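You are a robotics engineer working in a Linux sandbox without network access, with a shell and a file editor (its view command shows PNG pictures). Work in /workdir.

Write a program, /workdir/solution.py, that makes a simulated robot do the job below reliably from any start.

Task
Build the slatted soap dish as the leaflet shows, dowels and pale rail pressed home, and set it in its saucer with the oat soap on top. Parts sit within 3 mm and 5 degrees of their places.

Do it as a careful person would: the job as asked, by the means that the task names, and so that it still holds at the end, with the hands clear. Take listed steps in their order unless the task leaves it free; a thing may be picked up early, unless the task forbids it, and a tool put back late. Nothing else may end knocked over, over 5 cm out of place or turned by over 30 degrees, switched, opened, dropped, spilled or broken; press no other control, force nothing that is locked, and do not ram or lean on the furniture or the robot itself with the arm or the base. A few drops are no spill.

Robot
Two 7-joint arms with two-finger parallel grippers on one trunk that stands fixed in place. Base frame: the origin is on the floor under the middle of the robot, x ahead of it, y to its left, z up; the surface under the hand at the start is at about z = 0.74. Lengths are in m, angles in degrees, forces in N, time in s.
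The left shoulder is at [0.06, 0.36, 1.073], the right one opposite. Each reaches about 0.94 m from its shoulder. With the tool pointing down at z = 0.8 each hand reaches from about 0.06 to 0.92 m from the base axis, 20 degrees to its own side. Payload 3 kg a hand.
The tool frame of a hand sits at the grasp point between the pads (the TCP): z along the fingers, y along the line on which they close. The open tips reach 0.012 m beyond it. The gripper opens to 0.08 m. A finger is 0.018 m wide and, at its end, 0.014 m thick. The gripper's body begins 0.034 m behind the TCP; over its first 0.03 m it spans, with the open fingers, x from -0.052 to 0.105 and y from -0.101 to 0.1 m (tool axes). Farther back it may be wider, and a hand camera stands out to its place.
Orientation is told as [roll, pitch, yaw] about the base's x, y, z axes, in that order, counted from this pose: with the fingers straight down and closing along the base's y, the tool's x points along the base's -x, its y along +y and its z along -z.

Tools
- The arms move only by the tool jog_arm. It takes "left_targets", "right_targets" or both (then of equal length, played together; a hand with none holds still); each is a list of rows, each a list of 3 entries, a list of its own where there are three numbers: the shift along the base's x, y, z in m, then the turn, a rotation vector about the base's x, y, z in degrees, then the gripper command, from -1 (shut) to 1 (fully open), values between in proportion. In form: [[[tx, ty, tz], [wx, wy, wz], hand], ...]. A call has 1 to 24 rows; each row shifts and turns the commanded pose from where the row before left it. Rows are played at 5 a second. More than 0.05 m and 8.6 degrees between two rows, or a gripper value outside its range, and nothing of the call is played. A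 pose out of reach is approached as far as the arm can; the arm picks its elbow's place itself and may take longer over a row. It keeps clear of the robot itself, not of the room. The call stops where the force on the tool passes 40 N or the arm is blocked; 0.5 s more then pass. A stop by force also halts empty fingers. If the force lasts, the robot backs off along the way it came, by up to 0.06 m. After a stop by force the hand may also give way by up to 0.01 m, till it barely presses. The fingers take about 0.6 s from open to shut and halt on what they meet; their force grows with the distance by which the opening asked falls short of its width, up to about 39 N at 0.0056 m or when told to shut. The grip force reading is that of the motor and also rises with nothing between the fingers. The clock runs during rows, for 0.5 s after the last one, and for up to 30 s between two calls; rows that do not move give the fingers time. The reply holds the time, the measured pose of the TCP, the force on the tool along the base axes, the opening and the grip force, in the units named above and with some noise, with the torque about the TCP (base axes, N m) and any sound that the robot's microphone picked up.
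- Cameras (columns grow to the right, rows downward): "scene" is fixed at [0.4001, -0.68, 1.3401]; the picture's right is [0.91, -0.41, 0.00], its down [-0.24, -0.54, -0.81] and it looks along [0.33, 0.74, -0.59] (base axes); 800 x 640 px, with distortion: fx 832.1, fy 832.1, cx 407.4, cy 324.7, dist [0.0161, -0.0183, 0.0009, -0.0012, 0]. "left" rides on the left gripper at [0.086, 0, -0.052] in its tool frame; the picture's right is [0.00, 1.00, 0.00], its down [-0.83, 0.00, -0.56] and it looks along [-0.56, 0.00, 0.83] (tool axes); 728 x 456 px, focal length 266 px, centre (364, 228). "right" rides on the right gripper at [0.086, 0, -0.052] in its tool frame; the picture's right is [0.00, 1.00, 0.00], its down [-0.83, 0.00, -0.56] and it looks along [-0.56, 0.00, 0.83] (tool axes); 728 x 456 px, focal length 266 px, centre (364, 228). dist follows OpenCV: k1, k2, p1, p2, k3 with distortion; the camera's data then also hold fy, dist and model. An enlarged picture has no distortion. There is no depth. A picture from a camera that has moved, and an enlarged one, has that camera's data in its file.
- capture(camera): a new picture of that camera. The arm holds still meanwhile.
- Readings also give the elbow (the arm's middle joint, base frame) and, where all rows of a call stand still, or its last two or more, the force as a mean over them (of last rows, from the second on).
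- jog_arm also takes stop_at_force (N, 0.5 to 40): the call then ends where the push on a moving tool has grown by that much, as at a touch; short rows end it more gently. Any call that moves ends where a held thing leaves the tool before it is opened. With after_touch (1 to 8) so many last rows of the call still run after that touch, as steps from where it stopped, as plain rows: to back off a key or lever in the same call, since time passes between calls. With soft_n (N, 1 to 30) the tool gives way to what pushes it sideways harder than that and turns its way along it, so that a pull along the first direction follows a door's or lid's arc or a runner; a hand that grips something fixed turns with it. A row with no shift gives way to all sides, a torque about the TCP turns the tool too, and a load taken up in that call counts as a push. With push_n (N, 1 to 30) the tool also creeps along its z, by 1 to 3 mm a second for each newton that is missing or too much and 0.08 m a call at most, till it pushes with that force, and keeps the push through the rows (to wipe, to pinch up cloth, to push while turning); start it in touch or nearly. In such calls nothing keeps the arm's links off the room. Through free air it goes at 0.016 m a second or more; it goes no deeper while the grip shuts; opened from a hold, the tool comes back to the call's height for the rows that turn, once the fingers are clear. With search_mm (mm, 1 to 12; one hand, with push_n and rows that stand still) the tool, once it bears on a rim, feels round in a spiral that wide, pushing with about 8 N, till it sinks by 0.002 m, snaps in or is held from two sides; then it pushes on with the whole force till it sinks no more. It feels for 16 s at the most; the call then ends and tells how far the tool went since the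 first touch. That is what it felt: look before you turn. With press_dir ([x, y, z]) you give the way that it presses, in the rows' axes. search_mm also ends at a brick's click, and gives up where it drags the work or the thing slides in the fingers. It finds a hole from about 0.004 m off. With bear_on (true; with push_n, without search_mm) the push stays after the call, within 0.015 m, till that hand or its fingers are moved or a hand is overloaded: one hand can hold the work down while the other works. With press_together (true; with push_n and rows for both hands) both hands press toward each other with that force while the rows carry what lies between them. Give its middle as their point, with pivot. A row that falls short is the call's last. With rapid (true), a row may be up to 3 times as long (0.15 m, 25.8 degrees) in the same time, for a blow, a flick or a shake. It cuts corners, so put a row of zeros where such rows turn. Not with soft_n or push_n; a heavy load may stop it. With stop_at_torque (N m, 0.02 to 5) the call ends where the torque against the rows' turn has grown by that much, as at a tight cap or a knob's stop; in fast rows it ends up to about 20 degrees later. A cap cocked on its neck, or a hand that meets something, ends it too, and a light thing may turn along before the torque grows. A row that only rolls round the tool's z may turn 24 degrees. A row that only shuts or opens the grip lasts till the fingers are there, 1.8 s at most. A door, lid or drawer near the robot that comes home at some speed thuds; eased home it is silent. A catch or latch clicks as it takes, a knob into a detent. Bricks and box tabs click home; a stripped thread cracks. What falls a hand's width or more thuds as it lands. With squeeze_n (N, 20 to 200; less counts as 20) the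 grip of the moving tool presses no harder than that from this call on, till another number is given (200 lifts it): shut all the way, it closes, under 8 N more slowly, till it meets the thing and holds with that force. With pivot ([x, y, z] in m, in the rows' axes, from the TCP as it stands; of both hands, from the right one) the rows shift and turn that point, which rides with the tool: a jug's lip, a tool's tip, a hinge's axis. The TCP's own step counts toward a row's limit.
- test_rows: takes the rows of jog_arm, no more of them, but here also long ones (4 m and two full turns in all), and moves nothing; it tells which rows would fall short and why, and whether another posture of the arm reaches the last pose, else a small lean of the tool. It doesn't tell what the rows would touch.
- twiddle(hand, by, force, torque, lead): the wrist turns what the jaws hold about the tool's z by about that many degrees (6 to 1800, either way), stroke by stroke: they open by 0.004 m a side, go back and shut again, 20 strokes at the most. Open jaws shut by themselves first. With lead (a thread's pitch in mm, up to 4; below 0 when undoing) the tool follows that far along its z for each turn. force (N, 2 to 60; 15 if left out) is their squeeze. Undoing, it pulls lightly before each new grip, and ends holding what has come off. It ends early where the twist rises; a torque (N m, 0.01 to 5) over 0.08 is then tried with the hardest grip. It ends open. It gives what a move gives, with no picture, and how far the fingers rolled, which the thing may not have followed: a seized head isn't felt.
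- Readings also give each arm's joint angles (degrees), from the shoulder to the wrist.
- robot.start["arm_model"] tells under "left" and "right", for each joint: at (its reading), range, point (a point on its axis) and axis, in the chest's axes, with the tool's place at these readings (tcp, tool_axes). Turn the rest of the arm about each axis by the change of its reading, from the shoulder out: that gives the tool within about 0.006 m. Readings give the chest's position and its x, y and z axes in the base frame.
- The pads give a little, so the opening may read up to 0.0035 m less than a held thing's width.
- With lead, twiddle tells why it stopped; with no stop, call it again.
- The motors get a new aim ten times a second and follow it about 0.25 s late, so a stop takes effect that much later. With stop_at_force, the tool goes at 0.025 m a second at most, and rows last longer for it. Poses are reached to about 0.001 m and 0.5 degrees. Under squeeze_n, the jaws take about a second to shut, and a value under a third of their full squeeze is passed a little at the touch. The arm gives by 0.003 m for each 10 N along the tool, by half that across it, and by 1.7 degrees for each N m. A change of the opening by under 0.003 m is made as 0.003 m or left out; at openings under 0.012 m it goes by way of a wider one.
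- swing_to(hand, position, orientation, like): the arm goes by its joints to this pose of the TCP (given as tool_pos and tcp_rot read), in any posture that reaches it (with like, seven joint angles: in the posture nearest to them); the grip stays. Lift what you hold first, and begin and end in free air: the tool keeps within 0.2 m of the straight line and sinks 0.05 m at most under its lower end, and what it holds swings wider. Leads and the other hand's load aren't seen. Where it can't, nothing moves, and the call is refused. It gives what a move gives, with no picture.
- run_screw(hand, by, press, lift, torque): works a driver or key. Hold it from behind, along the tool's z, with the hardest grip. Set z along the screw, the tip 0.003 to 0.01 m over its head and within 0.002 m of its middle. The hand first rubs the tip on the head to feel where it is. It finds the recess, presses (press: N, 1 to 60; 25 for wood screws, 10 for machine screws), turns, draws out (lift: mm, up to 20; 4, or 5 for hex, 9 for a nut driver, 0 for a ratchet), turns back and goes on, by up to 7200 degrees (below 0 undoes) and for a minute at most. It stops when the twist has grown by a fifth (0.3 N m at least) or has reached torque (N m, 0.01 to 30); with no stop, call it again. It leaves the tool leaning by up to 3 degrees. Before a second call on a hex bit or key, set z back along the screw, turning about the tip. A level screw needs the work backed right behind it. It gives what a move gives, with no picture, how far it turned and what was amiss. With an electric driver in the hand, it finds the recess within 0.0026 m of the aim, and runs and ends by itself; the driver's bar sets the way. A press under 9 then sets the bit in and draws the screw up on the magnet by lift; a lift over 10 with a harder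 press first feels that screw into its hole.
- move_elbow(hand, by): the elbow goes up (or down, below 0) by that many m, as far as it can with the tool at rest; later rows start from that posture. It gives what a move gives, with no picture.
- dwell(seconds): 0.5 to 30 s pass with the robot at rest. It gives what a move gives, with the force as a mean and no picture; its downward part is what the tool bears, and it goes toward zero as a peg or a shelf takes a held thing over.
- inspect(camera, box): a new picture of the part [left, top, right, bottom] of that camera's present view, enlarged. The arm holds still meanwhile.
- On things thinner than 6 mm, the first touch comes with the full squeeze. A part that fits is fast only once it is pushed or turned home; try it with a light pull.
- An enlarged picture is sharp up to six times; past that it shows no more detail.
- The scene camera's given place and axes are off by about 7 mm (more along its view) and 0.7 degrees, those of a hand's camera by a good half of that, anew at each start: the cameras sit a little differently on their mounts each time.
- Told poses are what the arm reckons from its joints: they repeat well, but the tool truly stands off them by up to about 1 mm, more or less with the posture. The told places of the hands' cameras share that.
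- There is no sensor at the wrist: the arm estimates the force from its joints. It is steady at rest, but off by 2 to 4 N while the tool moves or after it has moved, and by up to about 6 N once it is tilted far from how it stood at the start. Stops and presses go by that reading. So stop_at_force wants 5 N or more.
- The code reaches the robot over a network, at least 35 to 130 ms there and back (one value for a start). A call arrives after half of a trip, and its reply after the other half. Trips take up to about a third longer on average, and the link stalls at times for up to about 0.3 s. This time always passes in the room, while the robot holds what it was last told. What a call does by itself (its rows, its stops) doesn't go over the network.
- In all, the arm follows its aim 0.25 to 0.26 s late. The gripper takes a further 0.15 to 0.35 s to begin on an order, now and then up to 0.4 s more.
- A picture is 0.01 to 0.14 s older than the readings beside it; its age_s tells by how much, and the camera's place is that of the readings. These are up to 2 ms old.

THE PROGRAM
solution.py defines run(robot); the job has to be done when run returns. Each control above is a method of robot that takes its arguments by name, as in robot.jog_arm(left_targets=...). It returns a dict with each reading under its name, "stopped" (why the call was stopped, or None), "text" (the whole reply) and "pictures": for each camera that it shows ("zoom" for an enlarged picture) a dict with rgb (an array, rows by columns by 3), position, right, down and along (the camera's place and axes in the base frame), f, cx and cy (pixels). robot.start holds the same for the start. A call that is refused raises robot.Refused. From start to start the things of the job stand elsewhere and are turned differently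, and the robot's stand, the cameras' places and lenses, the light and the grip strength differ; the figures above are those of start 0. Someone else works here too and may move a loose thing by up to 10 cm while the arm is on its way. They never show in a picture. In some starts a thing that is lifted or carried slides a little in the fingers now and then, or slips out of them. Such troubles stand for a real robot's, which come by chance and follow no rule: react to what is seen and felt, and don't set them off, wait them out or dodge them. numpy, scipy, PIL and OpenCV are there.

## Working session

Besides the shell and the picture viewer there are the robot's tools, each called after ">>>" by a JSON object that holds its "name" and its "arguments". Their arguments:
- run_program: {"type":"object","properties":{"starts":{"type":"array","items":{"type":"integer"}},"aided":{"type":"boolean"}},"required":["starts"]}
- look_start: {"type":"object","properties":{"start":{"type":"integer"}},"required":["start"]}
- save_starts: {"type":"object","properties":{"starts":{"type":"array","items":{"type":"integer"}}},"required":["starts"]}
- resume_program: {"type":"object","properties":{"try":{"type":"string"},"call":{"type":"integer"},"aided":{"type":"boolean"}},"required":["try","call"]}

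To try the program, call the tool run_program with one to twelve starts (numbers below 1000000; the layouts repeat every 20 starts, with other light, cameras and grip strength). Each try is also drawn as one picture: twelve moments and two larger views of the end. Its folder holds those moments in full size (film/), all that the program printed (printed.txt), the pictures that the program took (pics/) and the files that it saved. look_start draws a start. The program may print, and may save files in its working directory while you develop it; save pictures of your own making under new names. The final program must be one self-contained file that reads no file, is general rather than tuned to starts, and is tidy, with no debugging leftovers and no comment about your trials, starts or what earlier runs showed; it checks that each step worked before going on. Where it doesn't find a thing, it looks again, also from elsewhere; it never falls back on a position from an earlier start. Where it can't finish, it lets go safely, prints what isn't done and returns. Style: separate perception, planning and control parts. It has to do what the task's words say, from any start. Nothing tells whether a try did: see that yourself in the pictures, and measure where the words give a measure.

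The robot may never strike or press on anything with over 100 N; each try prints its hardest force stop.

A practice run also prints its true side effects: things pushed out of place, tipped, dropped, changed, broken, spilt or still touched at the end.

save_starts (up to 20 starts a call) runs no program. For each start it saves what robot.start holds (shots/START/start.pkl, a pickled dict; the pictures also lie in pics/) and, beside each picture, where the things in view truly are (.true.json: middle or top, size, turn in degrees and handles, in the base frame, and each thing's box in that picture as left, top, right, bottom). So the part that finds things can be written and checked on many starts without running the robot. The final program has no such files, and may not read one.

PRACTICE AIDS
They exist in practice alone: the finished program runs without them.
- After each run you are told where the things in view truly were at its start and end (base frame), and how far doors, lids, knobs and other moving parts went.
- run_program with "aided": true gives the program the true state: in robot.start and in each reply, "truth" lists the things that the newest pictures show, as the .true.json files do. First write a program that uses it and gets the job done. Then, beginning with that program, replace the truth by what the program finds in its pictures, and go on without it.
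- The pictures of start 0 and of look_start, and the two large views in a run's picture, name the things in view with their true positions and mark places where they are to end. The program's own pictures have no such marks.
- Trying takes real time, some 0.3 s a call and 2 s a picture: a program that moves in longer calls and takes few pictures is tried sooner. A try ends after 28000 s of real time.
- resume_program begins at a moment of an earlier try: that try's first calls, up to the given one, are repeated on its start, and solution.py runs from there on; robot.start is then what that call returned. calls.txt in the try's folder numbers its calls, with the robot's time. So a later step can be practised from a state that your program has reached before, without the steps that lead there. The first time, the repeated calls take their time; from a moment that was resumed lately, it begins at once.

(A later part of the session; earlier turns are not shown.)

```bash
cd /workdir && sed -n 1,600p solution.py
```

```text
"""Build the slatted soap dish, set it in its saucer and lay the soap on top.

The dish is built upright on the table: six dowels go into the dark rail and the pale rail is
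pressed on. One hand lifts it, the other takes it over, lays it flat in the saucer, and the soap
follows. The file has five parts: geometry, perception, planning, control and the job itself.
Lengths are in metres, angles in degrees, forces in newtons; a pose is a 4 x 4 matrix.
"""
import itertools
from collections import Counter
from dataclasses import dataclass

import cv2
import numpy as np
from scipy import ndimage
from scipy.optimize import least_squares, minimize
from scipy.spatial import ConvexHull, QhullError, cKDTree
from scipy.spatial.transform import Rotation

# ======================================================================================
# Geometry: poses, the kit and the hand
# ======================================================================================

TABLE = 0.74
RAIL = np.array([0.127, 0.025, 0.015])      # x along the row of holes, z along the holes
SOAP = np.array([0.080, 0.050, 0.026])
SAUCER = np.array([0.148, 0.126, 0.013])
BLOCK = np.array([0.116, 0.076, 0.024])
SIZES = {"dark rail": RAIL, "pale rail": RAIL, "soap": SOAP, "saucer": SAUCER, "block": BLOCK}
DOWEL_RADIUS, DOWEL_LENGTH = 0.005, 0.076
HOLES = (np.arange(6) - 2.5) * 0.0195       # along a rail, from its middle
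HOLE_DEPTH = 0.009
HOLE_MOUTH = 0.0073                         # a part that stands prouder than this is not yet in
RAIL_SPACING = DOWEL_LENGTH - 2 * HOLE_DEPTH + RAIL[2]    # middle to middle, pressed home
BLOCK_SLOTS = [(x, y) for x in (-0.04, 0.0, 0.04) for y in (-0.02, 0.02)]
SLOT_FLOOR = 0.005
SAUCER_FLOOR = 0.0045
FINGERTIP = 0.012                           # how far the tips reach beyond the TCP
FINGERS_DOWN = np.diag([-1.0, 1.0, -1.0, 1.0])


def shift(x=0.0, y=0.0, z=0.0):
    pose = np.eye(4)
    pose[:3, 3] = x, y, z
    return pose


def turn(x=0.0, y=0.0, z=0.0):
    """The pose turned by this rotation vector."""
    pose = np.eye(4)
    pose[:3, :3] = Rotation.from_rotvec([x, y, z], degrees=True).as_matrix()
    return pose


def down(x, y, z, yaw):
    """A tool pose with the fingers straight down; at yaw 0 its camera looks away from the robot."""
    return shift(x, y, z) @ turn(z=yaw) @ FINGERS_DOWN


def inverse(pose):
    result = np.eye(4)
    result[:3, :3] = pose[:3, :3].T
    result[:3, 3] = -pose[:3, :3].T @ pose[:3, 3]
    return result


def apply(pose, points):
    return np.asarray(points) @ pose[:3, :3].T + pose[:3, 3]


def place(pose):
    return pose[:3, 3].copy()


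def heading(vector):
    return np.degrees(np.arctan2(vector[1], vector[0]))


def wrap(angle, period=360.0):
    return (angle + period / 2) % period - period / 2


def rotation_between(first, second):
    """Rotation vector, in base axes, that takes the first pose's axes to the second's."""
    return Rotation.from_matrix(second[:3, :3] @ first[:3, :3].T).as_rotvec(degrees=True)


def upright(pose):
    """Whether the pose's z axis is about in line with that of the frame it is given in."""
    return abs(pose[2, 2]) > 0.7


def distance(first, second):
    return float(np.linalg.norm(place(first) - place(second)))


def nudged(pose, step):
    """The pose shifted by step[:3] and turned about its origin by step[3:], in base axes."""
    return shift(*(place(pose) + step[:3])) @ turn(*step[3:6]) @ shift(*-place(pose)) @ pose


class Solid:
    """A convex piece of a thing, with the name of its colour."""

    def __init__(self, corners, colour=None):
        self.corners = np.asarray(corners, float)
        self.colour = colour
        self.planes = np.unique(ConvexHull(self.corners).equations.round(7), axis=0)
        spans = [np.linspace(low, high, int((high - low) / 0.005) + 2)
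                 for low, high in zip(self.corners.min(axis=0), self.corners.max(axis=0))]
        grid = box_corners(*spans)
        self.skin = grid[np.abs(self.gap(grid)) < 0.002]

    def gap(self, points):
        """Roughly how far each point, given in the solid's frame, lies outside it."""
        return (points @ self.planes[:, :3].T + self.planes[:, 3]).max(axis=1)

    def hides(self, eye, points, margin=0.0):
        """Which of the points the solid, grown by the margin, hides from the eye."""
        start = self.planes[:, :3] @ eye + self.planes[:, 3] - margin
        slope = (points - eye) @ self.planes[:, :3].T
        slope[np.abs(slope) < 1e-12] = 1e-12
        crossing = -start / slope
        enter = np.where(slope < 0, crossing, 0.0).max(axis=1)
        leave = np.where(slope > 0, crossing, 1.0).min(axis=1)
        return np.maximum(enter, 0.0) < np.minimum(leave, 1.0)


def box_corners(xs, ys, zs):
    return np.array(list(itertools.product(xs, ys, zs)), float)


def bevelled_box(size, bevel, colour):
    signs = box_corners((-1, 1), (-1, 1), (-1, 1))
    return Solid(np.vstack([signs * (size / 2 - bevel * (1 - axis)) for axis in np.eye(3)]), colour)


def rounded_prism(half_x, half_y, profile, colour, steps=7):
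    """Rings of (corner radius, height) about the corners of a rectangle."""
    corners = []
    for quarter, (sx, sy) in enumerate(((1, 1), (-1, 1), (-1, -1), (1, -1))):
        for angle in np.radians(90 * quarter + np.linspace(0, 90, steps)):
            corners += [(sx * half_x + r * np.cos(angle), sy * half_y + r * np.sin(angle), z)
                        for r, z in profile]
    return Solid(np.unique(np.round(corners, 7), axis=0), colour)


SOLIDS = {
    "dark rail": bevelled_box(RAIL, 0.0004, "dark"),
    "pale rail": bevelled_box(RAIL, 0.0004, "pale"),
    "soap": bevelled_box(SOAP, 0.002, "soap"),
    "block": bevelled_box(BLOCK, 0.0004, "grey"),
    "dowel": rounded_prism(0, 0, [(0.004, -0.038), (0.005, -0.037), (0.005, 0.037), (0.004, 0.038)],
                           "dowel"),
    "saucer": rounded_prism(0.065, 0.054, [(0.003, -0.0065), (0.007, -0.005), (0.009, -0.002), (0.009, 0.0045),
                                           (0.0075, 0.0065)], "teal"),
}

FINGER = [
    Solid(box_corners((-0.009, 0.009), (0.0, 0.014), (-0.008, FINGERTIP))),
    Solid(np.vstack([box_corners((-0.010, 0.010), (0.007, 0.016), (-0.006,)),
                     box_corners((-0.011, 0.011), (0.013, 0.028), (-0.036,))])),
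]


class Thing:
    """A part and whatever has been fitted to it, as solids with their poses in the part's frame."""

    def __init__(self, name, pose):
        self.name, self.pose = name, pose
        self.fitted = {}

    def pieces(self, pose=None):
        pose = self.pose if pose is None else pose
        return [(SOLIDS[self.name], pose)] + [(solid, pose @ seat) for solid, seat in self.fitted.values()]

    def skin(self, pose=None):
        return np.vstack([apply(own, solid.skin) for solid, own in self.pieces(pose)])


def laid_down(thing, pose, floor=TABLE):
    """The pose in which a thing rests on the floor with the same side up as in the given pose."""
    axis = np.abs(pose[2, :3]).argmax()
    swing, _ = Rotation.align_vectors([[0, 0, 1]], [pose[:3, axis] * np.sign(pose[2, axis])])
    level = nudged(pose, [0, 0, 0, *swing.as_rotvec(degrees=True)])
    lowest = min(apply(own, solid.corners)[:, 2].min() for solid, own in thing.pieces(level))
    return shift(z=floor - lowest) @ level


def dowel_seat(hole):
    """Where a dowel that is home in this hole stands in the dark rail's frame."""
    return shift(HOLES[hole], 0, RAIL_SPACING / 2)


def slot_seat(slot):
    """Where a dowel in this slot stands in the block's frame."""
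    return shift(*BLOCK_SLOTS[slot], SLOT_FLOOR + (DOWEL_LENGTH - BLOCK[2]) / 2)


HALF_TURNS = [np.eye(4), turn(z=180)]
PALE_SEAT = shift(z=RAIL_SPACING)
DISH_TURNS = [half @ flip for half in HALF_TURNS for flip in (np.eye(4), PALE_SEAT @ turn(x=180))]
DISH_SEATS = [shift(0, -RAIL_SPACING / 2, SAUCER_FLOOR + (RAIL[1] - SAUCER[2]) / 2) @ turn(x=-90) @ way
              for way in DISH_TURNS]                                        # in the saucer's frame
SOAP_SEATS = [way @ shift(0, -DOWEL_RADIUS - SOAP[2] / 2, RAIL_SPACING / 2) @ turn(x=90)
              for way in DISH_TURNS]                                        # in the dark rail's frame


# ======================================================================================
# Perception: pictures, outline fits and the calibration of the hand cameras
# ======================================================================================

# Colour as log ratios to the table's colour: red/green, blue/green and brightness; then spreads.
COLOURS = {
    "dark": ((0.30, -0.21, -1.15), (0.11, 0.11, 0.45)),
    "pale": ((0.14, -0.31, -0.20), (0.05, 0.09, 0.35)),
    "soap": ((0.32, -0.35, -0.25), (0.09, 0.11, 0.30)),
    "dowel": ((0.30, -0.47, -0.65), (0.08, 0.13, 0.40)),
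    "teal": ((-0.31, 0.02, -0.30), (0.07, 0.06, 0.40)),
    "grey": ((-0.02, 0.04, -1.15), (0.07, 0.08, 0.30)),
    "table": ((0.00, 0.00, -0.05), (0.05, 0.06, 0.25)),
}
ALIKE = [{"dowel", "soap"}]     # colours between which no edge can be trusted
STRESS_TINT = np.array([[0.5, 4.0, 0.0], [0.5, -4.0, -4.0], [0.5, 0.0, 4.0]], np.float32)


def finger_pieces(tool, opening):
    """Both fingers as (solid, pose) pairs."""
    return [(solid, tool @ turn(z=side) @ shift(y=opening / 2)) for side in (0, 180) for solid in FINGER]


class View:
    """A picture, the pose of its camera and the fingers that stand in front of it."""

    def __init__(self, picture, tool, opening, mount, white=None):
        axes = np.column_stack([picture[key] for key in ("right", "down", "along")])
        self.told = shift(*picture["position"])
        self.told[:3, :3] = Rotation.from_matrix(axes).as_matrix()
        self.focal = float(picture["f"])
        self.centre = np.array([picture["cx"], picture["cy"]]) - 0.5
        self.rgb = cv2.GaussianBlur(np.asarray(picture["rgb"], np.float32), (0, 0), 0.7) + 2.0
        self.tool, self.opening, self.mount = tool, opening, mount
        self.fingers = finger_pieces(tool, opening)
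        self.blind = self.silhouette(self.fingers, int(0.06 * self.focal)).astype(np.float32)
        self.white = self._table_colour(white)
        self._likeness = {}

    def camera(self, mount=None):
        mount = self.mount if mount is None else mount
        return self.told @ shift(*mount[:3]) @ turn(*mount[3:])

    def project(self, points, mount=None):
        local = apply(inverse(self.camera(mount)), points)
        return local[..., :2] / np.maximum(local[..., 2:], 1e-3) * self.focal + self.centre

    def rays(self, pixels):
        flat = (np.asarray(pixels, float) - self.centre) / self.focal
        rays = np.column_stack([flat, np.ones(len(flat))]) @ self.camera()[:3, :3].T
        return rays / np.linalg.norm(rays, axis=1, keepdims=True)

    def inside(self, pixels, border=1.0):
        """Which pixels lie in the picture and above the gripper's body at its lower edge."""
        rows, columns = self.rgb.shape[:2]
        lowest = min(rows - 1, self.centre[1] + 0.77 * self.focal)
        u, v = pixels[..., 0], pixels[..., 1]
        return (u >= border) & (u <= columns - 1 - border) & (v >= border) & (v <= lowest - border)

    def silhouette(self, pieces, margin):
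        """A mask of the pixels that the pieces cover, grown by the margin in pixels."""
        mask = np.zeros(self.rgb.shape[:2], np.uint8)
        for solid, pose in pieces:
            corners = apply(pose, solid.corners)
            if apply(inverse(self.camera()), corners)[:, 2].min() > 0.005:
                hull = cv2.convexHull(np.clip(self.project(corners), -2e4, 2e4).astype(np.float32))
                cv2.fillConvexPoly(mask, np.round(hull).astype(np.int32), 1)
        return cv2.dilate(mask, np.ones((2 * margin + 1, 2 * margin + 1), np.uint8))

    def _table_colour(self, known):
        """The colour of the bare table, taken from the bright and nearly grey pixels."""
        pixels = self.rgb[::4, ::4][self.blind[::4, ::4] == 0]
        tint = np.log(pixels[:, [0, 2]] / pixels[:, [1]])
        middle, reach = (np.array([0.03, -0.07]), 0.2) if known is None else (
            np.log(known[[0, 2]] / known[1]), 0.08)
        plain = (np.linalg.norm(tint - middle, axis=1) < reach) & (
            pixels[:, 1] > 0.55 * np.percentile(pixels[:, 1], 95))
        if plain.mean() < 0.1 and known is not None:
            return known
        return np.median(pixels[plain] if plain.any() else pixels, axis=0)

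    def tones(self, rgb):
        logs = np.log(rgb / self.white)
        return np.stack([logs[..., 0] - logs[..., 1], logs[..., 2] - logs[..., 1], logs[..., 1]], axis=-1)

    def likeness(self, colour):
        """For each pixel, from 0 to 1, how well it matches that colour and no other much better."""
        if not self._likeness:
            tones = self.tones(self.rgb)
            misfits = {name: (((tones - np.float32(mean)) / np.float32(spread)) ** 2).sum(axis=-1)
                       for name, (mean, spread) in COLOURS.items()}
            costs = {name: misfits[name] + 2 * float(np.log(spread).sum()) for name, (_, spread) in COLOURS.items()}
            least = np.min(list(costs.values()), axis=0)
            self._likeness = {name: np.clip((14 - misfits[name]) / 8, 0, 1)
                              * np.clip((7 + least - costs[name]) / 4, 0, 1) for name in COLOURS}
        return self._likeness[colour]


def sample(image, pixels):
    """The image's values at a two-dimensional array of (column, row) places."""
    pixels = np.clip(pixels, -10, 1e4).astype(np.float32)
    return cv2.remap(image, pixels[..., 0], pixels[..., 1], cv2.INTER_LINEAR, borderMode=cv2.BORDER_REPLICATE)


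def outline(view, solid, pose, count=140):
    """Points on a solid's outline as seen in the view (own frame), with their outward normals."""
    corners = apply(pose, solid.corners)
    if apply(inverse(view.camera()), corners)[:, 2].min() < 0.01:
        return np.zeros((0, 3)), np.zeros((0, 2))
    pixels = view.project(corners)
    ring = ConvexHull(pixels).vertices
    following = np.roll(ring, -1)
    sides = pixels[following] - pixels[ring]
    lengths = np.linalg.norm(sides, axis=1)
    shares = np.sqrt(lengths) * np.minimum(1.0, lengths / 2.0)
    ends = np.cumsum(shares)
    marks = (np.arange(count) + 0.5) / count * ends[-1]
    side = np.searchsorted(ends, marks)
    along = (0.1 + 0.8 * (1 - (ends[side] - marks) / shares[side]))[:, None]
    points = solid.corners[ring[side]] * (1 - along) + solid.corners[following[side]] * along
    return points, np.column_stack([sides[side, 1], -sides[side, 0]]) / lengths[side, None]


def in_sight(view, points, colour, others):
    """Which outline points are neither hidden nor seen against something of a like colour."""
    eye = place(view.camera())
    free = view.inside(view.project(points), 3.0)
    for solid, pose in view.fingers + others:
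        back = inverse(pose)
        own_eye, own_points = apply(back, eye), apply(back, points)
        alike = solid.colour == colour or {solid.colour, colour} in ALIKE
        if alike:
            own_points = own_eye + 5 * (own_points - own_eye)
        if alike or solid.colour is None:
            free &= ~solid.hides(own_eye, own_points, 0.0012)
        else:
            free &= ~solid.hides(own_eye, own_points + 0.03 * (own_eye - own_points), 0.0006)
    return free


def find_edges(view, pixels, normals, reach, colour):
    """Offsets along the normals at which the colour ends, and which of them are clear edges."""
    steps = np.arange(-np.ceil(reach) - 4, np.ceil(reach) + 4.1, 0.5)
    grid = pixels[:, None] + steps[None, :, None] * normals[:, None]
    tangents = np.column_stack([-normals[:, 1], normals[:, 0]])[:, None]
    profile = np.mean([sample(view.rgb, grid + k * tangents) for k in (-1.2, 0.0, 1.2)], axis=0)
    mean, spread = COLOURS[colour]
    misfit = np.linalg.norm((view.tones(profile) - mean) / spread, axis=-1)
    within, beyond = np.roll(misfit, 5, axis=1), np.roll(misfit, -5, axis=1)
    ending = np.clip((5.0 - within) / 2.5, 0, 1) * np.clip((beyond - within) / 2.5, 0, 1)
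    slope = ndimage.gaussian_filter1d(profile / view.white, 1.0, axis=1, order=1) @ STRESS_TINT
    change = np.linalg.norm(slope, axis=-1) / (profile / view.white).mean(axis=(1, 2))[:, None]
    peak = (change >= np.roll(change, 1, axis=1)) & (change >= np.roll(change, -1, axis=1))
    score = ending * np.sqrt(change) * peak * (np.abs(steps) <= reach)
    best = (score * (1 - 0.4 * np.abs(steps) / reach)).argmax(axis=1).clip(1, len(steps) - 2)
    rows = np.arange(len(pixels))
    before, at, after = (change[rows, best + k] for k in (-1, 0, 1))
    offsets = steps[best] + 0.25 * (before - after) / np.minimum(before - 2 * at + after, -1e-9)
    clear = (score[rows, best] > 0) & (ending[rows, best] > 0.2) & (at > 0.008)
    return offsets, clear & view.inside(pixels + offsets[:, None] * normals, 2.0)


@dataclass
class Fit:
    """Fitted values, and for each piece how much of its outline was in sight and what share of that matched."""
    values: np.ndarray
    support: np.ndarray
    seen: np.ndarray

    @property
    def quality(self):
        return float((self.support * self.seen).sum() / max(self.seen.sum(), 1e-9))


def fit_outlines(views, model, prior, reaches, others=(), mount=lambda values: None):
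    """Find the values for which model(values, view), a list of (solid, pose), matches the views.

    The values start at zero and are held there by the prior, a spread for each. Edges are sought
    within each of the reaches in turn. With mount, the camera's seat is taken from the values too.
    One more value is fitted along with them: the pixels by which blur swells all outlines.
    """
    prior = np.append(prior, 0.5)
    values = np.zeros(len(prior))

    def gather(reach):
        terms = []
        for view in views:
            if mount(values) is not None:
                view.mount = mount(values)
            pieces = model(values, view)
            for index, (solid, pose) in enumerate(pieces):
                points, normals = outline(view, solid, pose)
                if len(points):
                    rest = pieces[:index] + pieces[index + 1:] + list(others)
                    free = in_sight(view, apply(pose, points), solid.colour, rest)
                    points, normals = points[free], normals[free]
                if len(points):
                    world = apply(pose, points)
                    size = apply(inverse(view.camera()), world)[:, 2].mean() / view.focal
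                    pixels = view.project(world)
                    offsets, clear = find_edges(view, pixels, normals, max(reach / size, 2.0), solid.colour)
                    targets = pixels + offsets[:, None] * normals
                    noise = np.hypot(0.25, 0.00008 / size)
                    terms.append((view, index, points[clear], normals[clear], targets[clear], noise, len(points)))
        return terms

    def misses(guess, terms):
        poses = {id(view): model(guess, view) for view in views}
        return [(((view.project(apply(poses[id(view)][index][1], points), mount(guess)) - targets) * normals)
                 .sum(axis=1) + guess[-1]) / noise for view, index, points, normals, targets, noise, _ in terms]

    terms = []
    for reach in reaches:
        terms = gather(reach)
        if not terms:
            break
        width = max(1.5, reach / 0.0006)

        def residuals(scaled):
            errors = np.concatenate(misses(scaled * prior, terms))
            robust = np.sign(errors) * width * np.sqrt(np.log1p((errors / width) ** 2))
            return np.concatenate([robust / 3.0, scaled])

        values = least_squares(residuals, values / prior, x_scale="jac", max_nfev=12).x * prior
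    good, seen = np.zeros((2, len(model(values, views[0]))))
    for term, errors in zip(terms, misses(values, terms)):
        good[term[1]] += np.count_nonzero(np.abs(errors) < 3.0)
        seen[term[1]] += term[6]
    return Fit(values[:-1], good / np.maximum(seen, 1), seen / 140)


# ======================================================================================
# Perception: finding the parts, the leaflet and the clutter on the table
# ======================================================================================

CELL = 0.002
MAP = np.mgrid[0.26:0.90:CELL, -0.62:0.46:CELL].transpose(1, 2, 0)


def at_height(cells, height):
    return np.dstack([cells, np.full(cells.shape[:2], TABLE + height)])


def seen_at(view, image, points):
    """The image's values where a grid of points appears in the view; NaN where it is not seen."""
    pixels = view.project(points)
    return np.where(view.inside(pixels) & (sample(view.blind, pixels) == 0), sample(image, pixels), np.nan)


def mean_of_seen(layers):
    return (np.nansum(layers, axis=0) / np.maximum(np.isfinite(layers).sum(axis=0), 1)).astype(np.float32)


def footprints(views, colour, heights):
    """How well each cell of the map shows the colour at all of these heights."""
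    return mean_of_seen([np.min([seen_at(view, view.likeness(colour), at_height(MAP, height))
                                 for height in heights], axis=0) for view in views])


def find_table(views):
    """For each cell of the map, how far it lies inside the table's near and left edges."""
    plain = footprints(views, "table", [0.0]) > 0.5
    near = int(np.argmax(plain[:, :int(0.7 / CELL)].mean(axis=1) > 0.5))
    left = np.flatnonzero(plain[near:near + int(0.08 / CELL)].mean(axis=0) > 0.6).max(initial=0)
    return np.minimum(MAP[..., 0] - MAP[near, 0, 0], MAP[0, left, 1] - MAP[..., 1])


def rectangles(image, length, width, allowed):
    """The best few places (score, x, y, yaw) for a bright rectangle with a dark band around it."""
    band = 0.010
    span = int(np.hypot(length / 2 + band, width / 2 + band) / CELL) + 1
    x, y = np.mgrid[-span:span + 1, -span:span + 1] * CELL
    best, best_yaw = np.full(image.shape, -1.0, np.float32), np.zeros(image.shape)
    for yaw in range(-90, 90, 4):
        c, s = np.cos(np.radians(yaw)), np.sin(np.radians(yaw))
        outside = np.maximum(np.abs(c * x + s * y) - length / 2, np.abs(c * y - s * x) - width / 2)
        inner, ring = outside < -0.001, (outside > 0.003) & (outside < band)
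        score = cv2.filter2D(image, -1, (inner / inner.sum() - ring / ring.sum()).astype(np.float32))
        best_yaw[score > best] = yaw
        best = np.maximum(best, score)
    best[~allowed] = -1.0
    for _ in range(3):
        cell = np.unravel_index(best.argmax(), best.shape)
        yield float(best[cell]), *MAP[cell], best_yaw[cell]
        best[np.linalg.norm(MAP - MAP[cell], axis=-1) < length / 2] = -1.0


def candidates(views, colour, size, table, floor=0.0):
    """Rough poses at which a box of this colour and size may lie, the likeliest first."""
    image = footprints(views, colour, (floor + 0.15 * size[2], floor + size[2])) * (table > 0)
    allowed = (table > 0.005) & (MAP[..., 1] > MAP[0, 0, 1] + 0.1)
    return [shift(x, y, TABLE + floor + size[2] / 2) @ turn(z=yaw)
            for score, x, y, yaw in rectangles(image, size[0], size[1], allowed) if score > 0.2]


def resting_ways(thing):
    """How a thing may rest: the size of its box as it stands, and its poses in that box."""
    if thing.name == "dowel":
        width = 2 * DOWEL_RADIUS
        return [((DOWEL_LENGTH, width, width), [turn(y=-90)]), ((width, width, DOWEL_LENGTH), [np.eye(4)])]
    ways = [(SIZES[thing.name], HALF_TURNS if thing.fitted else HALF_TURNS[:1])]
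    if "pale rail" in thing.fitted:
        ways.append((RAIL[[0, 2, 1]], [turn(x=90), turn(x=-90)]))
    return ways


def slid(pose, values):
    """The pose shifted along the table and turned about the vertical."""
    return nudged(pose, [values[0], values[1], 0.0, 0.0, 0.0, values[2]])


def locate(views, thing, guess, others, slack=0.003, may_tilt=False):
    """Fit a thing that rests near the guessed pose. Gives its pose and the fit."""
    def pose(values):
        return nudged(slid(guess, values), [0, 0, *values[3:6], 0]) if may_tilt else slid(guess, values)

    fit = fit_outlines(views, lambda values, view: thing.pieces(pose(values)),
                       [slack, slack, 700 * slack] + may_tilt * [slack, 8.0, 8.0],
                       [1.5 * slack] + may_tilt * [slack, 0.003] + [0.002, 0.001], others)
    return pose(fit.values), fit


def search(views, thing, table, others, likely=()):
    """Look for a thing at the likely poses, on the table and on top of other things. Gives its pose, or None."""
    def taken(pose):
        core = apply(pose, SOLIDS[thing.name].skin / 2)
        return any(solid.gap(apply(inverse(own), core)).min() < -0.002 for solid, own in others
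                   if SOLIDS["saucer"] not in (solid, SOLIDS[thing.name]))

    found, score = None, 0.45
    slack = 0.01 if thing.name == "block" else 0.005     # the block's shadow is as grey as the block
    for floor in (0.0,) if thing.name in ("saucer", "block") else (0.0, 0.004, 0.013, 0.024):
        may_tilt = floor > 0
        guesses = list(likely) if floor < 0.01 else []
        for size, ways in resting_ways(thing):
            guesses += [pose @ way for pose in candidates(views, SOLIDS[thing.name].colour, size, table, floor)
                        for way in ways]
        for guess in guesses:
            pose, fit = locate(views, thing, guess, others, slack, may_tilt)
            level = laid_down(thing, pose)
            pose = level if np.abs(thing.skin(level) - thing.skin(pose)).max() < 0.003 else pose
            value = fit.quality * min(1.0, fit.seen.sum()) - 0.08 * may_tilt
            if value > score and not taken(pose):
                found, score = pose, value
        if score > 0.72:
            break
    return found


def locate_in_hand(view, thing, held, others):
    """Fit a held thing, which may have slid or tipped between the fingers. Gives its pose in the tool."""
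    def attempt(guess, prior, reach):
        def pose(values):
            return shift(*values[:3]) @ turn(*values[3:6]) @ guess

        fit = fit_outlines([view], lambda values, _: thing.pieces(view.tool @ pose(values)), prior,
                           (reach, 0.0012, 0.0007), others)
        return pose(fit.values), fit

    firm = attempt(held, [0.0008, 0.0008, 0.0003, 0.1, 0.4, 0.3], 0.003)
    if firm[1].quality > 0.93:
        return firm
    loose = max((attempt(turn(y=tip) @ shift(z=sag) @ held, [0.001, 0.001, 0.004, 0.2, 4.0, 0.3], 0.005)
                 for sag in (0, 0.007, 0.014) for tip in (0, -8, 8, -16, 16)), key=lambda result: result[1].quality)
    margin = 0.06 if loose[1].quality > 0.85 else 0.25
    return loose if loose[1].quality > firm[1].quality + margin else firm


def calibrate(views, things, shift_spread, turn_spread):
    """Fit how the camera sits on its hand, together with the poses of the things in its views."""
    start = views[0].mount.copy()

    def poses(values):
        return [slid(thing.pose, values[6 + 3 * index:]) for index, thing in enumerate(things)]

    fit = fit_outlines(views, lambda values, _: [(SOLIDS[t.name], pose) for t, pose in zip(things, poses(values))],
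                       [shift_spread] * 3 + [turn_spread] * 3 + [0.004, 0.004, 2.0] * len(things),
                       (max(2 * shift_spread, 0.005), 0.004, 0.002, 0.001), mount=lambda values: start + values[:6])
    for view in views:
        view.mount = start + fit.values[:6]
    return fit


def dowels_in_block(views, block):
    """The dowels that stand in the block's slots."""
    standing = [Thing("dowel", block.pose @ slot_seat(slot)) for slot in range(len(BLOCK_SLOTS))]
    found = []
    for dowel in standing:
        others = block.pieces() + [other.pieces()[0] for other in standing if other is not dowel]
        pose, fit = locate(views, dowel, dowel.pose, others, 0.0015)
        if fit.quality > 0.35:
            found.append(Thing("dowel", pose))
    return found
```

```bash
cd /workdir && sed -n 600,1180p solution.py
```

```text
    return found


def dowel_leans(view, frame, others):
    """For each dowel of the frame, how far its top stands off along and across the rail."""
    def model(values, _):
        return [(SOLIDS["dowel"], frame.pose @ shift(x + values[3 * hole]) @ turn(*values[3 * hole + 1:][:2])
                 @ shift(z=RAIL_SPACING / 2)) for hole, x in enumerate(HOLES)]

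    fit = fit_outlines([view], model, [0.0005, 1.5, 1.5] * len(HOLES), (0.005, 0.002, 0.001),
                       frame.pieces()[:1] + others)
    tops = np.array([place(inverse(frame.pose) @ pose @ shift(z=DOWEL_LENGTH / 2))
                     for _, pose in model(fit.values, view)])
    return tops[:, :2] - np.outer(HOLES, [1, 0]), fit


def pale_gaps(view, frame, others):
    """How far the pale rail stands proud of its seat over the first and the last dowel."""
    solid, seat = frame.fitted["pale rail"]

    def model(values, _):
        return [(solid, frame.pose @ seat @ shift(values[0], 0, values[1]) @ turn(y=values[2]))]

    fit = fit_outlines([view], model, [0.001, 0.004, 3.0], (0.008, 0.003, 0.001), frame.pieces()[:-1] + others)
    return fit.values[1] - np.radians(fit.values[2]) * HOLES[[0, -1]], fit


def leaflet_points(foot, yaw, lean, across, up):
    """A grid on the leaning leaflet whose lower edge crosses y = 0 at x = foot."""
    grid = np.stack(np.meshgrid(up, across, [0.0], indexing="ij"), axis=-1)[:, :, 0]
    return apply(shift(foot, 0, TABLE) @ turn(z=yaw) @ turn(y=-lean), grid)


def find_leaflet(views, known):
    """The foot and the yaw of the plane on which the views agree about the leaflet's teal drawings."""
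    inks = [cv2.GaussianBlur(view.likeness("teal") * (1 - view.silhouette(known, 2)), (0, 0), 1.5) for view in views]

    def agreement(guess):
        points = leaflet_points(*guess, np.arange(-0.45, 0.35, 0.008), np.arange(0.03, 0.30, 0.008))
        layers = np.array([seen_at(view, ink, points) for view, ink in zip(views, inks)])
        count, mean = np.isfinite(layers).sum(axis=0), mean_of_seen(layers)
        return float((mean ** 3 * (count > 1)).sum())

    rough = np.array(max(itertools.product(np.arange(0.64, 0.95, 0.015), range(-15, 16, 5), [55.0]), key=agreement))
    simplex = np.vstack([rough, rough + np.diag([0.01, 3.0, 3.0])])
    return minimize(lambda guess: -agreement(guess), rough, method="Nelder-Mead",
                    options={"initial_simplex": simplex, "maxfev": 120}).x


def before_leaflet(foot, yaw):
    """For each cell of the map, how far it lies in front of the leaflet's foot."""
    return ([foot, 0] - MAP) @ turn(z=yaw)[:2, 0]


def find_clutter(views, known, table):
    """Points on whatever else stands on the table, taken to rise steeply from its footprint's edge."""
    bare = mean_of_seen([seen_at(view, np.maximum(view.likeness("table"), view.silhouette(known, 2)),
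                                 at_height(MAP, 0.004)) for view in views])
    covered = ndimage.binary_opening((bare < 0.3) & (table > 0.008), iterations=2)
    inset = ndimage.distance_transform_edt(ndimage.binary_fill_holes(covered))[::2, ::2] * CELL
    tops = TABLE + np.minimum(0.025 + 3.5 * inset, 0.08)
    return np.column_stack([MAP[::2, ::2][inset > 0], tops[inset > 0]])


# ======================================================================================
# Planning: reach, clearance, grasps, free spots and routes
# ======================================================================================

SHOULDER = np.array([0.06, 0.36])
WRIST_RANGE = (-190.0, 100.0)
REACH = 0.785
LEAST_ROOM = 0.003

# The hand as boxes (lower and upper corner, tool frame), drawn out backwards along its approach.
BODY = [((-0.022, -0.102, -0.4), (0.022, 0.102, -0.034)),
        ((-0.032, -0.104, -0.4), (0.032, 0.104, -0.050)),
        ((-0.053, -0.025, -0.4), (0.0, 0.025, -0.042)),
        ((0.0, -0.016, -0.4), (0.118, 0.016, -0.046)),
        ((-0.055, -0.055, -0.4), (0.055, 0.055, -0.100))]
FINGER_STEPS = [(0.015, FINGERTIP), (0.022, -0.006), (0.028, -0.021)]    # thickness, up to this z


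@dataclass
class Grasp:
    """The tool's pose in a thing's frame, the width it grips and the opening it comes with."""
    tool: np.ndarray
    width: float
    opening: float


def grasps_across(width, height, places=(0.0,), spare=0.014):
    return [Grasp(down(x, 0, height, yaw), width, width + spare) for x in places for yaw in (0, 180)]


def moved_grasps(poses, grasps):
    return [Grasp(pose @ grasp.tool, grasp.width, grasp.opening) for pose in poses for grasp in grasps]


DOWEL_GRASPS = grasps_across(2 * DOWEL_RADIUS, 0.024)
FALLEN_GRASPS = moved_grasps([turn(y=90) @ half for half in HALF_TURNS],      # the camera at the short end
                             grasps_across(2 * DOWEL_RADIUS, 0.009, (0.026, 0.017))[1::2])
RAIL_GRASPS = grasps_across(RAIL[1], 0.008)
RAIL_END_GRASPS = grasps_across(RAIL[1], 0.008, (0.0, -0.025, 0.025, -0.045, 0.045))
SOAP_GRASPS = grasps_across(SOAP[1], 0.0115, spare=0.012)
UPRIGHT_GRASPS = moved_grasps(DISH_TURNS, grasps_across(RAIL[1], RAIL_SPACING + 0.0075)[:1])
LEDGE_GRASPS = moved_grasps([way @ turn(x=90) for way in DISH_TURNS],
                            grasps_across(RAIL[2], DOWEL_RADIUS + 0.0015 + FINGERTIP))


def grasps_for(thing):
    """The grasps by which a thing, as far as it is built, can be moved about."""
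    if "pale rail" in thing.fitted:
        return UPRIGHT_GRASPS + LEDGE_GRASPS
    if thing.fitted:
        return moved_grasps([dowel_seat(min(thing.fitted, key=lambda hole: abs(HOLES[hole])))], DOWEL_GRASPS)
    return {"soap": SOAP_GRASPS, "dowel": FALLEN_GRASPS}.get(thing.name, RAIL_END_GRASPS)


class Scene:
    """What is known to be on the table."""

    def __init__(self, table, things, fixtures):
        self.table, self.things, self.fixtures = table, things, fixtures

    def named(self, name):
        return [thing for thing in self.things if thing.name == name]

    def pieces(self, *without):
        return [piece for thing in self.things if thing not in without for piece in thing.pieces()]

    def obstacles(self, *without):
        return np.vstack([self.fixtures] + [thing.skin() for thing in self.things if thing not in without])

    def inset(self, points):
        """How far the outermost of the points lies inside the table's edges."""
        cells = np.clip(np.round((points[:, :2] - MAP[0, 0]) / CELL).astype(int), 0, np.array(MAP.shape[:2]) - 1)
        return self.table[cells[:, 0], cells[:, 1]].min()


def yaw_of(tool):
    return heading(tool[:3, 1]) - 90


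def from_shoulder(sign, position):
    return position[:2] - SHOULDER * [1, sign]


def nearer_hand(thing):
    return 1 if thing.pose[1, 3] > 0 else -1


def wrist_angle(sign, tool):
    """Roughly the last joint's angle for this pose of the left (sign 1) or right (-1) hand."""
    return wrap(sign * (yaw_of(tool) - heading(from_shoulder(sign, place(tool)))) + 45) - 45


def strain(sign, tool):
    """From 0 for an easy pose to 1 at the limits of the arm's reach or wrist."""
    middle, half = np.mean(WRIST_RANGE), np.ptp(WRIST_RANGE) / 2
    stretch = (np.linalg.norm(from_shoulder(sign, place(tool))) - 0.5) / (REACH - 0.5)
    return max(abs(stretch), abs(wrist_angle(sign, tool) - middle) / half)


def hand_boxes(opening, load=None):
    """The hand's boxes. A load is given by its points in the tool frame, and is left room to sag."""
    boxes = BODY + [((-0.01, low, -0.4), (0.01, low + thickness, z)) for thickness, z in FINGER_STEPS
                    for low in (opening / 2, -opening / 2 - thickness)]
    return np.array(boxes if load is None else boxes + [(load.min(axis=0), load.max(axis=0) + [0, 0, 0.015])])


def clearance(tool, boxes, obstacles):
    """The least distance between the hand's boxes and the obstacle points, 0.05 at the most."""
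    local = apply(inverse(tool), obstacles)
    near = ((local > boxes[:, 0].min(axis=0) - 0.05) & (local < boxes[:, 1].max(axis=0) + 0.05)).all(axis=1)
    gaps = np.maximum(boxes[:, :1] - local[near], local[near] - boxes[:, 1:]).clip(0)
    return float(np.sqrt((gaps ** 2).sum(axis=-1).min(initial=0.05 ** 2)))


def merit(sign, tools, opening, obstacles):
    """How well these tool poses suit a hand: higher is better, and None if one is not possible."""
    boxes, effort = hand_boxes(opening), max(strain(sign, tool) for tool in tools)
    if effort > 1 or any(tool[2, 2] > -0.6 or tool[2, 3] + (boxes * tool[2, :3]).min(axis=1).sum(axis=1).min()
                         < TABLE + 0.0005 for tool in tools):
        return None
    room = min(clearance(tool, boxes, obstacles) for tool in tools)
    return None if room < LEAST_ROOM else min(room, 0.015) / 0.015 - effort ** 4


def best(options):
    """Of (merit, choice) pairs, the choice with the highest merit; None if none is possible."""
    possible = [option for option in options if option[0] is not None]
    return max(possible, key=lambda option: option[0])[1] if possible else None


def plan_carry(pose, grasps, goals, obstacles, signs=(1, -1)):
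    """The (sign, grasp) with which a hand best takes a thing from its pose to one of the goals."""
    def rate(sign, grasp, goal):
        value = merit(sign, [pose @ grasp.tool, goal @ grasp.tool], grasp.opening, obstacles)
        twist = abs(wrist_angle(sign, pose @ grasp.tool) - wrist_angle(sign, goal @ grasp.tool))
        return None if value is None else value - twist / 600 - 10 * abs(grasp.tool[0, 3])

    return best((rate(sign, grasp, goal), (sign, grasp)) for sign in signs for grasp in grasps for goal in goals)


def can_grip(thing, obstacles):
    return plan_carry(thing.pose, grasps_for(thing), [thing.pose], obstacles) is not None


def fingertips_on(thing):
    """Tool poses, upright and leaning, that have the shut fingertips on the middle of a thing's top."""
    top = [*place(thing.pose)[:2], thing.skin()[:, 2].max()]
    for yaw, lean in itertools.product(range(0, 360, 30), ((0, 0), (25, 0), (-25, 0), (0, 25), (0, -25))):
        tool = down(0, 0, 0, yaw) @ turn(*lean)
        tips = apply(tool, box_corners((-0.009, 0.009), (-0.014, 0.014), (FINGERTIP,)))
        yield shift(*top - tips[tips[:, 2] < tips[:, 2].min() + 1e-6].mean(axis=0)) @ tool


def plan_drag(scene, thing):
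    """How fingertips on a hemmed-in thing draw it to where it can be gripped: sign, tool pose and shift."""
    obstacles = scene.obstacles(thing)
    others, rim = cKDTree(obstacles[:, :2]), thing.skin()[::3]
    least = min(0.015, others.query(rim[:, :2])[0].min()) - 0.002
    holds = [(sign, tool) for sign in (1, -1) for tool in fingertips_on(thing)
             if merit(sign, [tool], 0.0, obstacles) is not None]
    options = []
    for length, angle in itertools.product((0.04, 0.06, 0.09, 0.12), range(0, 360, 15)):
        path = [shift(*turn(z=angle)[:3, 0] * length * share) for share in np.linspace(0, 1, 5)]
        if scene.inset(apply(path[-1], rim)) > 0.015 and all(
                others.query(apply(step, rim)[:, :2])[0].min() > least for step in path):
            ease = max((merit(sign, [path[-1] @ thing.pose @ grasp.tool], grasp.opening, obstacles) or -1)
                       for sign in (1, -1) for grasp in grasps_for(thing))
            if ease > 0:
                options.append((ease - 5 * length, path))
    for _, path in sorted(options, key=lambda option: -option[0]):
        rated = [(merit(sign, [step @ tool for step in path], 0.0, obstacles), sign, tool) for sign, tool in holds]
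        hold = best((value and value - 3 * tool[2, 2], (sign, tool)) for value, sign, tool in rated)
        if hold:
            return *hold, path[-1]
    return None


def free_spots(scene, thing, resting, near):
    """Poses like the resting one on the open table, those nearest to a place and least turned first."""
    others = cKDTree(scene.obstacles(thing)[:, :2])
    moves = [(x, y, yaw) for x in np.arange(0.36, 0.74, 0.02) for y in np.arange(-0.36, 0.32, 0.02)
             for yaw in (0, -30, 30, -60, 60, 90)]
    moves.sort(key=lambda move: np.hypot(move[0] - near[0], move[1] - near[1]) + abs(move[2]) / 2000)
    outline_points = thing.skin(np.eye(4))[::7]
    for x, y, yaw in moves:
        pose = slid(resting, [x - resting[0, 3], y - resting[1, 3], yaw])
        points = apply(pose, outline_points)
        if scene.inset(points) > 0.02 and np.isinf(others.query(points[:, :2], distance_upper_bound=0.025)[0]).all():
            yield pose


def sweep(sign, start, goal, height):
    """Close-set poses, no lower than the height, from start to goal; the wrist turns the way it can."""
    wrists = [wrist_angle(sign, tool) for tool in (start, goal)]
    leans = [turn(z=-yaw_of(tool)) @ shift(*-place(tool)) @ tool for tool in (start, goal)]
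    swing = rotation_between(*leans)
    count = 3 * int(max(distance(start, goal) / 0.045, abs(np.diff(wrists)[0]) / 6, np.linalg.norm(swing) / 6) + 1)
    poses = []
    for share in np.linspace(0, 1, count + 1):
        position = (1 - share) * place(start) + share * place(goal)
        yaw = heading(from_shoulder(sign, position)) + sign * np.interp(share, [0, 1], wrists)
        poses.append(shift(*position[:2], max(position[2], height)) @ turn(z=yaw) @ turn(*share * swing) @ leans[0])
    return poses


def plan_route(sign, start, goal, boxes, obstacles, lowest):
    """Waypoints from above the start to above the goal, as low as leaves good room."""
    for height in np.arange(lowest, 1.1, 0.015):
        poses = sweep(sign, start, goal, height)
        if all(clearance(pose, boxes, obstacles) > 0.015 for pose in poses):
            break
    return poses[::3]


def parking(sign):
    return down(0.38, 0.5 * sign, 1.08, 0)


def survey_poses(sign, number):
    """Four poses from which a hand sees the whole work area; they vary from one survey to the next."""
    middle = (-0.07, -0.02, -0.12)[number % 3]
    return [down(x, middle + sign * y, z, -sign * yaw) for x, y, z, yaw in
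            ((0.42, 0.05, 1.06, 0), (0.40, 0.30, 1.06, 0), (0.55, 0.29, 1.04, 90), (0.60, 0.17, 1.04, 170))]


def poses_around(sign, position, height, wrists):
    """Tool poses above a place, at several angles of the wrist, within the hand's reach."""
    offset = from_shoulder(sign, position)
    spot = position[:2] - offset * max(0.0, 1 - (REACH - 0.03) / np.linalg.norm(offset))
    return [down(*spot, height, heading(offset) + sign * wrist) for wrist in wrists]


def meeting_pose(giver, thing):
    """The giver's tool pose for a handover: it leans the dish's face or a dowel's end toward the other hand."""
    yaw = -90 * giver if thing.name == "dowel" else 0
    return shift(0.48, 0.032 * giver, 0.929) @ turn(x=-45 * giver) @ down(0, 0, 0, yaw)


def taking_grasp(giver, dish_pose):
    """The other hand's grasp on the ledge of the lower rail of a dish that is held out to it."""
    facing = turn(x=45 * giver) @ FINGERS_DOWN
    return min(LEDGE_GRASPS, key=lambda grasp: np.linalg.norm(rotation_between(facing, dish_pose @ grasp.tool))
               + 100 * (dish_pose @ grasp.tool)[2, 3])


def corner_gap(thing, pose):
    """How far a thing would stick out of its present shape if it stood at this other pose."""
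    return cKDTree(thing.skin()).query(thing.skin(pose))[0].max()


def misfit(pose, goals):
    """The distance and the angle between a pose and the nearest of the goals."""
    return min(((distance(pose, goal), float(np.linalg.norm(rotation_between(pose, goal)))) for goal in goals),
               key=lambda errors: errors[0] + errors[1] / 1000)


# ======================================================================================
# Control: the two hands
# ======================================================================================

LIGHT_FORCE = 12.0
SAG = 0.00004       # outward yield of the arm for each newton of push
PARKED_JOINTS = [-20.0, -36.0, -3.0, 152.0, -3.0, 65.0, -21.0]


class Trouble(Exception):
    """A step did not work out; the job looks again and decides how to go on."""


class Hand:
    """One arm with its gripper and camera. It keeps track of its commanded pose and its load."""

    def __init__(self, robot, side):
        self.robot, self.side = robot, side
        self.sign = 1 if side == "left" else -1
        self.reading = robot.start
        self.aim = self.pose
        self.grip = 2 * self.opening / 0.08 - 1
        self.mount, self.white = np.zeros(6), None
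        self.load, self.held, self.grasp = None, None, None

    @property
    def pose(self):
        pose = shift(*self.reading[self.side + "_tool_pos"])
        pose[:3, :3] = Rotation.from_euler("xyz", self.reading[self.side + "_tcp_rot"], degrees=True).as_matrix()
        return pose @ FINGERS_DOWN

    @property
    def opening(self):
        return min(0.08, float(self.reading[self.side + "_opening"]))

    @property
    def lift(self):
        """The upward force on the tool."""
        return float(self.reading[self.side + "_ft_force"][2])

    def boxes(self):
        return hand_boxes(self.opening, self.load.skin(self.held) if self.load else None)

    def command(self, control, **arguments):
        try:
            self.reading = control(**arguments)
        except self.robot.Refused as refusal:
            raise Trouble(f"a move of the {self.side} hand was refused: {refusal}") from refusal
        if self.reading["stopped"]:
            self.aim = self.pose
        if self.load:
            self.load.pose = self.pose @ self.held
        return self.reading

    def play(self, rows, **options):
        return self.command(self.robot.jog_arm, **{self.side + "_targets": rows}, **options)

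    def still(self, count):
        return [[[0.0, 0.0, 0.0], [0.0, 0.0, 0.0], self.grip]] * count

    def rows(self, waypoints, speed):
        """Rows from the commanded pose through the waypoints, easing in and out."""
        rows = []
        for index, (start, end) in enumerate(zip([self.aim] + waypoints, waypoints)):
            step, swing = place(end) - place(start), rotation_between(start, end)
            need = max(np.linalg.norm(step) / (speed / 5), np.linalg.norm(swing) / min(8.0, 60 * speed))
            first, last = [0.5] * (index == 0), [0.5] * (index == len(waypoints) - 1)
            shares = first + [1.0] * int(np.ceil(max(need - sum(first + last), 1e-9 * (not first + last)))) + last
            rows += [[(step * share / sum(shares)).tolist(), (swing * share / sum(shares)).tolist(), self.grip]
                     for share in shares]
        return rows

    def move(self, *waypoints, speed=0.22, settle=1, touching=False, **options):
        """Go through the waypoints. In free air, the pose reached becomes the commanded one."""
        rows = self.rows(list(waypoints), speed) + self.still(settle)
        for first in range(0, len(rows), 24):
            reply = self.play(rows[first:first + 24], **options)
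            if reply["stopped"] or "out of reach" in reply["text"]:
                self.rest()
                self.check_load()
                raise Trouble(f"the {self.side} hand stopped short: {reply['stopped'] or 'out of reach'}")
        self.aim = waypoints[-1] if touching or not settle else self.pose
        self.check_load()

    def approach(self, goal, settle=1):
        """Go to a pose close to things, slowly and stopping at a touch."""
        self.move(goal, speed=0.05, settle=settle, stop_at_force=9)

    def check_load(self):
        if self.load and not self.holds():
            name, self.load = self.load.name, None
            raise Trouble(f"the {name} slipped out of the {self.side} hand")

    def rest(self):
        self.play(self.still(3))
        self.aim = self.pose

    def regain_posture(self):
        """Undo the arm's drift toward the ends of its joints: a wrist folded over, or an elbow sunk aside."""
        joints = self.reading[self.side + "_joint angles"]
        if joints[5] < 0 and self.pose[2, 3] > 0.9:
            self.command(self.robot.swing_to, hand=self.side, position=place(parking(self.sign)).tolist(),
                         orientation=[0.0, 0.0, 0.0], like=PARKED_JOINTS)
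        elif abs(joints[2]) > 20:
            self.command(self.robot.move_elbow, hand=self.side, by=0.3)
        else:
            return
        self.aim = self.pose

    def open(self, opening):
        self.load = None
        grip = float(np.clip(2 * opening / 0.08 - 1, -1, 1))
        if grip != self.grip:
            self.grip = grip
            self.play(self.still(1))

    def holds(self):
        return -0.004 < self.opening - self.grasp.width < 0.003

    def take(self, thing, grasp, squeeze=200):
        """Shut the fingers on a thing that lies between them."""
        self.grip, self.grasp = -1.0, grasp
        self.play(self.still(1), squeeze_n=squeeze)
        if not self.holds():
            self.rest()
        if not self.holds():
            self.open(grasp.opening)
            raise Trouble(f"the {self.side} hand missed the {thing.name}")
        self.load, self.held = thing, inverse(self.pose) @ thing.pose

    def align(self, goal):
        """Nudge the tool until it stands right over the goal, as its joints move in small jerks."""
        for _ in range(5):
            error = place(goal)[:2] - place(self.pose)[:2]
            if np.linalg.norm(error) < 0.00035:
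                break
            self.move(nudged(self.aim, [*0.7 * error, 0.0, *rotation_between(self.pose, goal)]),
                      speed=0.02, settle=0, touching=True)

    def bear(self, goal, force, mouth=1.0):
        """Go straight down to the goal and on, until something snaps home or resists with this force.

        While the tool is higher above the goal than the mouth, it pushes lightly only. The arm
        yields outward under load, which the strides make up for. Gives whether a snap was heard
        and how far above the goal the tool ended.
        """
        outward = from_shoulder(self.sign, place(goal))
        outward = outward / np.linalg.norm(outward)
        unloaded, push, allowed_for, snapped = self.lift, 0.0, 0.0, False
        for _ in range(40):
            error = place(goal) - place(self.pose)
            limit = np.interp(-error[2], [mouth - 0.003, mouth], [force, min(force, LIGHT_FORCE)])
            if push >= limit - 1 or error[2] > 0.006:
                break
            steer = 0.5 * error[:2] * (np.linalg.norm(error[:2]) > 0.0007) - SAG * (push - allowed_for) * outward
            depth = float(np.clip((limit - push) * 0.0004, 0.0008, 0.002))
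            self.move(shift(*steer, -depth) @ self.aim, speed=0.02, settle=0, touching=True)
            allowed_for, push = push, self.lift - unloaded
            if "snap" in self.reading["text"] and not snapped:
                snapped, force, mouth = True, min(force, push + 6), 1.0
        return snapped, self.pose[2, 3] - goal[2, 3]

    def ease(self):
        """Take the push off the tool where it stands."""
        self.move(shift(z=-0.0003) @ self.pose, speed=0.04)

    def press(self, goal, force, mouth=1.0):
        outcome = self.bear(goal, force, mouth)
        self.ease()
        return outcome

    def look(self, box=None):
        if box is None:
            picture = self.robot.capture(camera=self.side)["pictures"][self.side]
        else:
            picture = self.robot.inspect(camera=self.side, box=box)["pictures"]["zoom"]
        view = View(picture, self.pose, self.opening, self.mount, self.white)
        if self.white is None:
            self.white = view.white
        return view


# ======================================================================================
# The job
# ======================================================================================

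CLOSE_UP = [108, 120, 620, 440]
SAFE_HEIGHT = 0.85
PRESS_FORCE = 36.0
ROUGHLY = 0.006
MOST_TRIES = 12
MISHAPS = (Trouble, ValueError, QhullError)     # the last two come from a fit that breaks down


class Workplace:
    """Looking at the things on the table and handling them."""

    def __init__(self, robot):
        self.hands = {hand.sign: hand for hand in (Hand(robot, "left"), Hand(robot, "right"))}
        self.scene, self.looks, self.tuned = None, 0, False
        self.frame = self.pale = self.soap = self.saucer = self.block = None

    # ---- moving about and looking

    def travel(self, hand, goal, alone=True):
        """Up, across and down to the goal, with the other hand out of the way."""
        other = self.hands[-hand.sign]
        if alone and distance(other.pose, parking(other.sign)) > 0.02:
            self.travel(other, parking(other.sign), alone=False)
        hand.regain_posture()
        obstacles = self.scene.obstacles(hand.load) if self.scene else np.zeros((0, 3))
        level = plan_route(hand.sign, hand.aim, goal, hand.boxes(), obstacles, SAFE_HEIGHT if self.scene else 1.04)
        if distance(hand.aim, level[0]) > 0.002:
            hand.move(level[0], speed=0.12 if hand.load else 0.2, settle=0)
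        if distance(level[-1], goal) > 0.002:
            hand.move(*level[1:], settle=0)
            hand.approach(goal, settle=2)
        else:
            hand.move(*level[1:-1], goal, settle=2)

    def look_from(self, hand, poses):
        views = []
        for pose in poses:
            self.travel(hand, pose)
            views.append(hand.look())
        return views

    def look_at(self, poses):
        """A view from the one of these tool poses that best suits an empty hand."""
        obstacles = self.scene.obstacles()
        choice = best((merit(sign, [pose], 0.07, obstacles), (hand, pose))
                      for sign, hand in self.hands.items() if not hand.load for pose in poses)
        if choice is None:
            raise Trouble("no hand can get a good view")
        choice[0].open(0.07)
        return self.look_from(choice[0], [choice[1]])[0]

    def sight(self, thing, view):
        """Measure a resting thing in a view; a trouble if it is not where it was."""
        others = self.scene.pieces(thing)
        pose, fit = locate([view], thing, thing.pose, others)
        if fit.quality < 0.85:
            wider = locate([view], thing, thing.pose, others, 0.01)
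            pose, fit = wider if wider[1].quality > fit.quality + 0.1 else (pose, fit)
        if fit.quality < 0.5 or fit.seen.sum() < 0.2:
            raise Trouble(f"the {thing.name} is not where it was")
        thing.pose = pose

    def sight_load(self, hand, view):
        """Measure how the hand's load lies between the fingers. Gives how far it has slid."""
        held, fit = locate_in_hand(view, hand.load, hand.held, self.scene.pieces(hand.load))
        if fit.quality < 0.4:
            raise Trouble(f"the {hand.load.name} can't be made out in the {hand.side} hand")
        slide = distance(held, hand.held)
        hand.held, hand.load.pose = held, view.tool @ held
        return slide

    def survey(self):
        """Find the parts and what is in the way, and learn how the cameras sit on the hands."""
        views = {sign: self.look_from(hand, survey_poses(sign, self.looks)) for sign, hand in self.hands.items()}
        self.looks += 1
```

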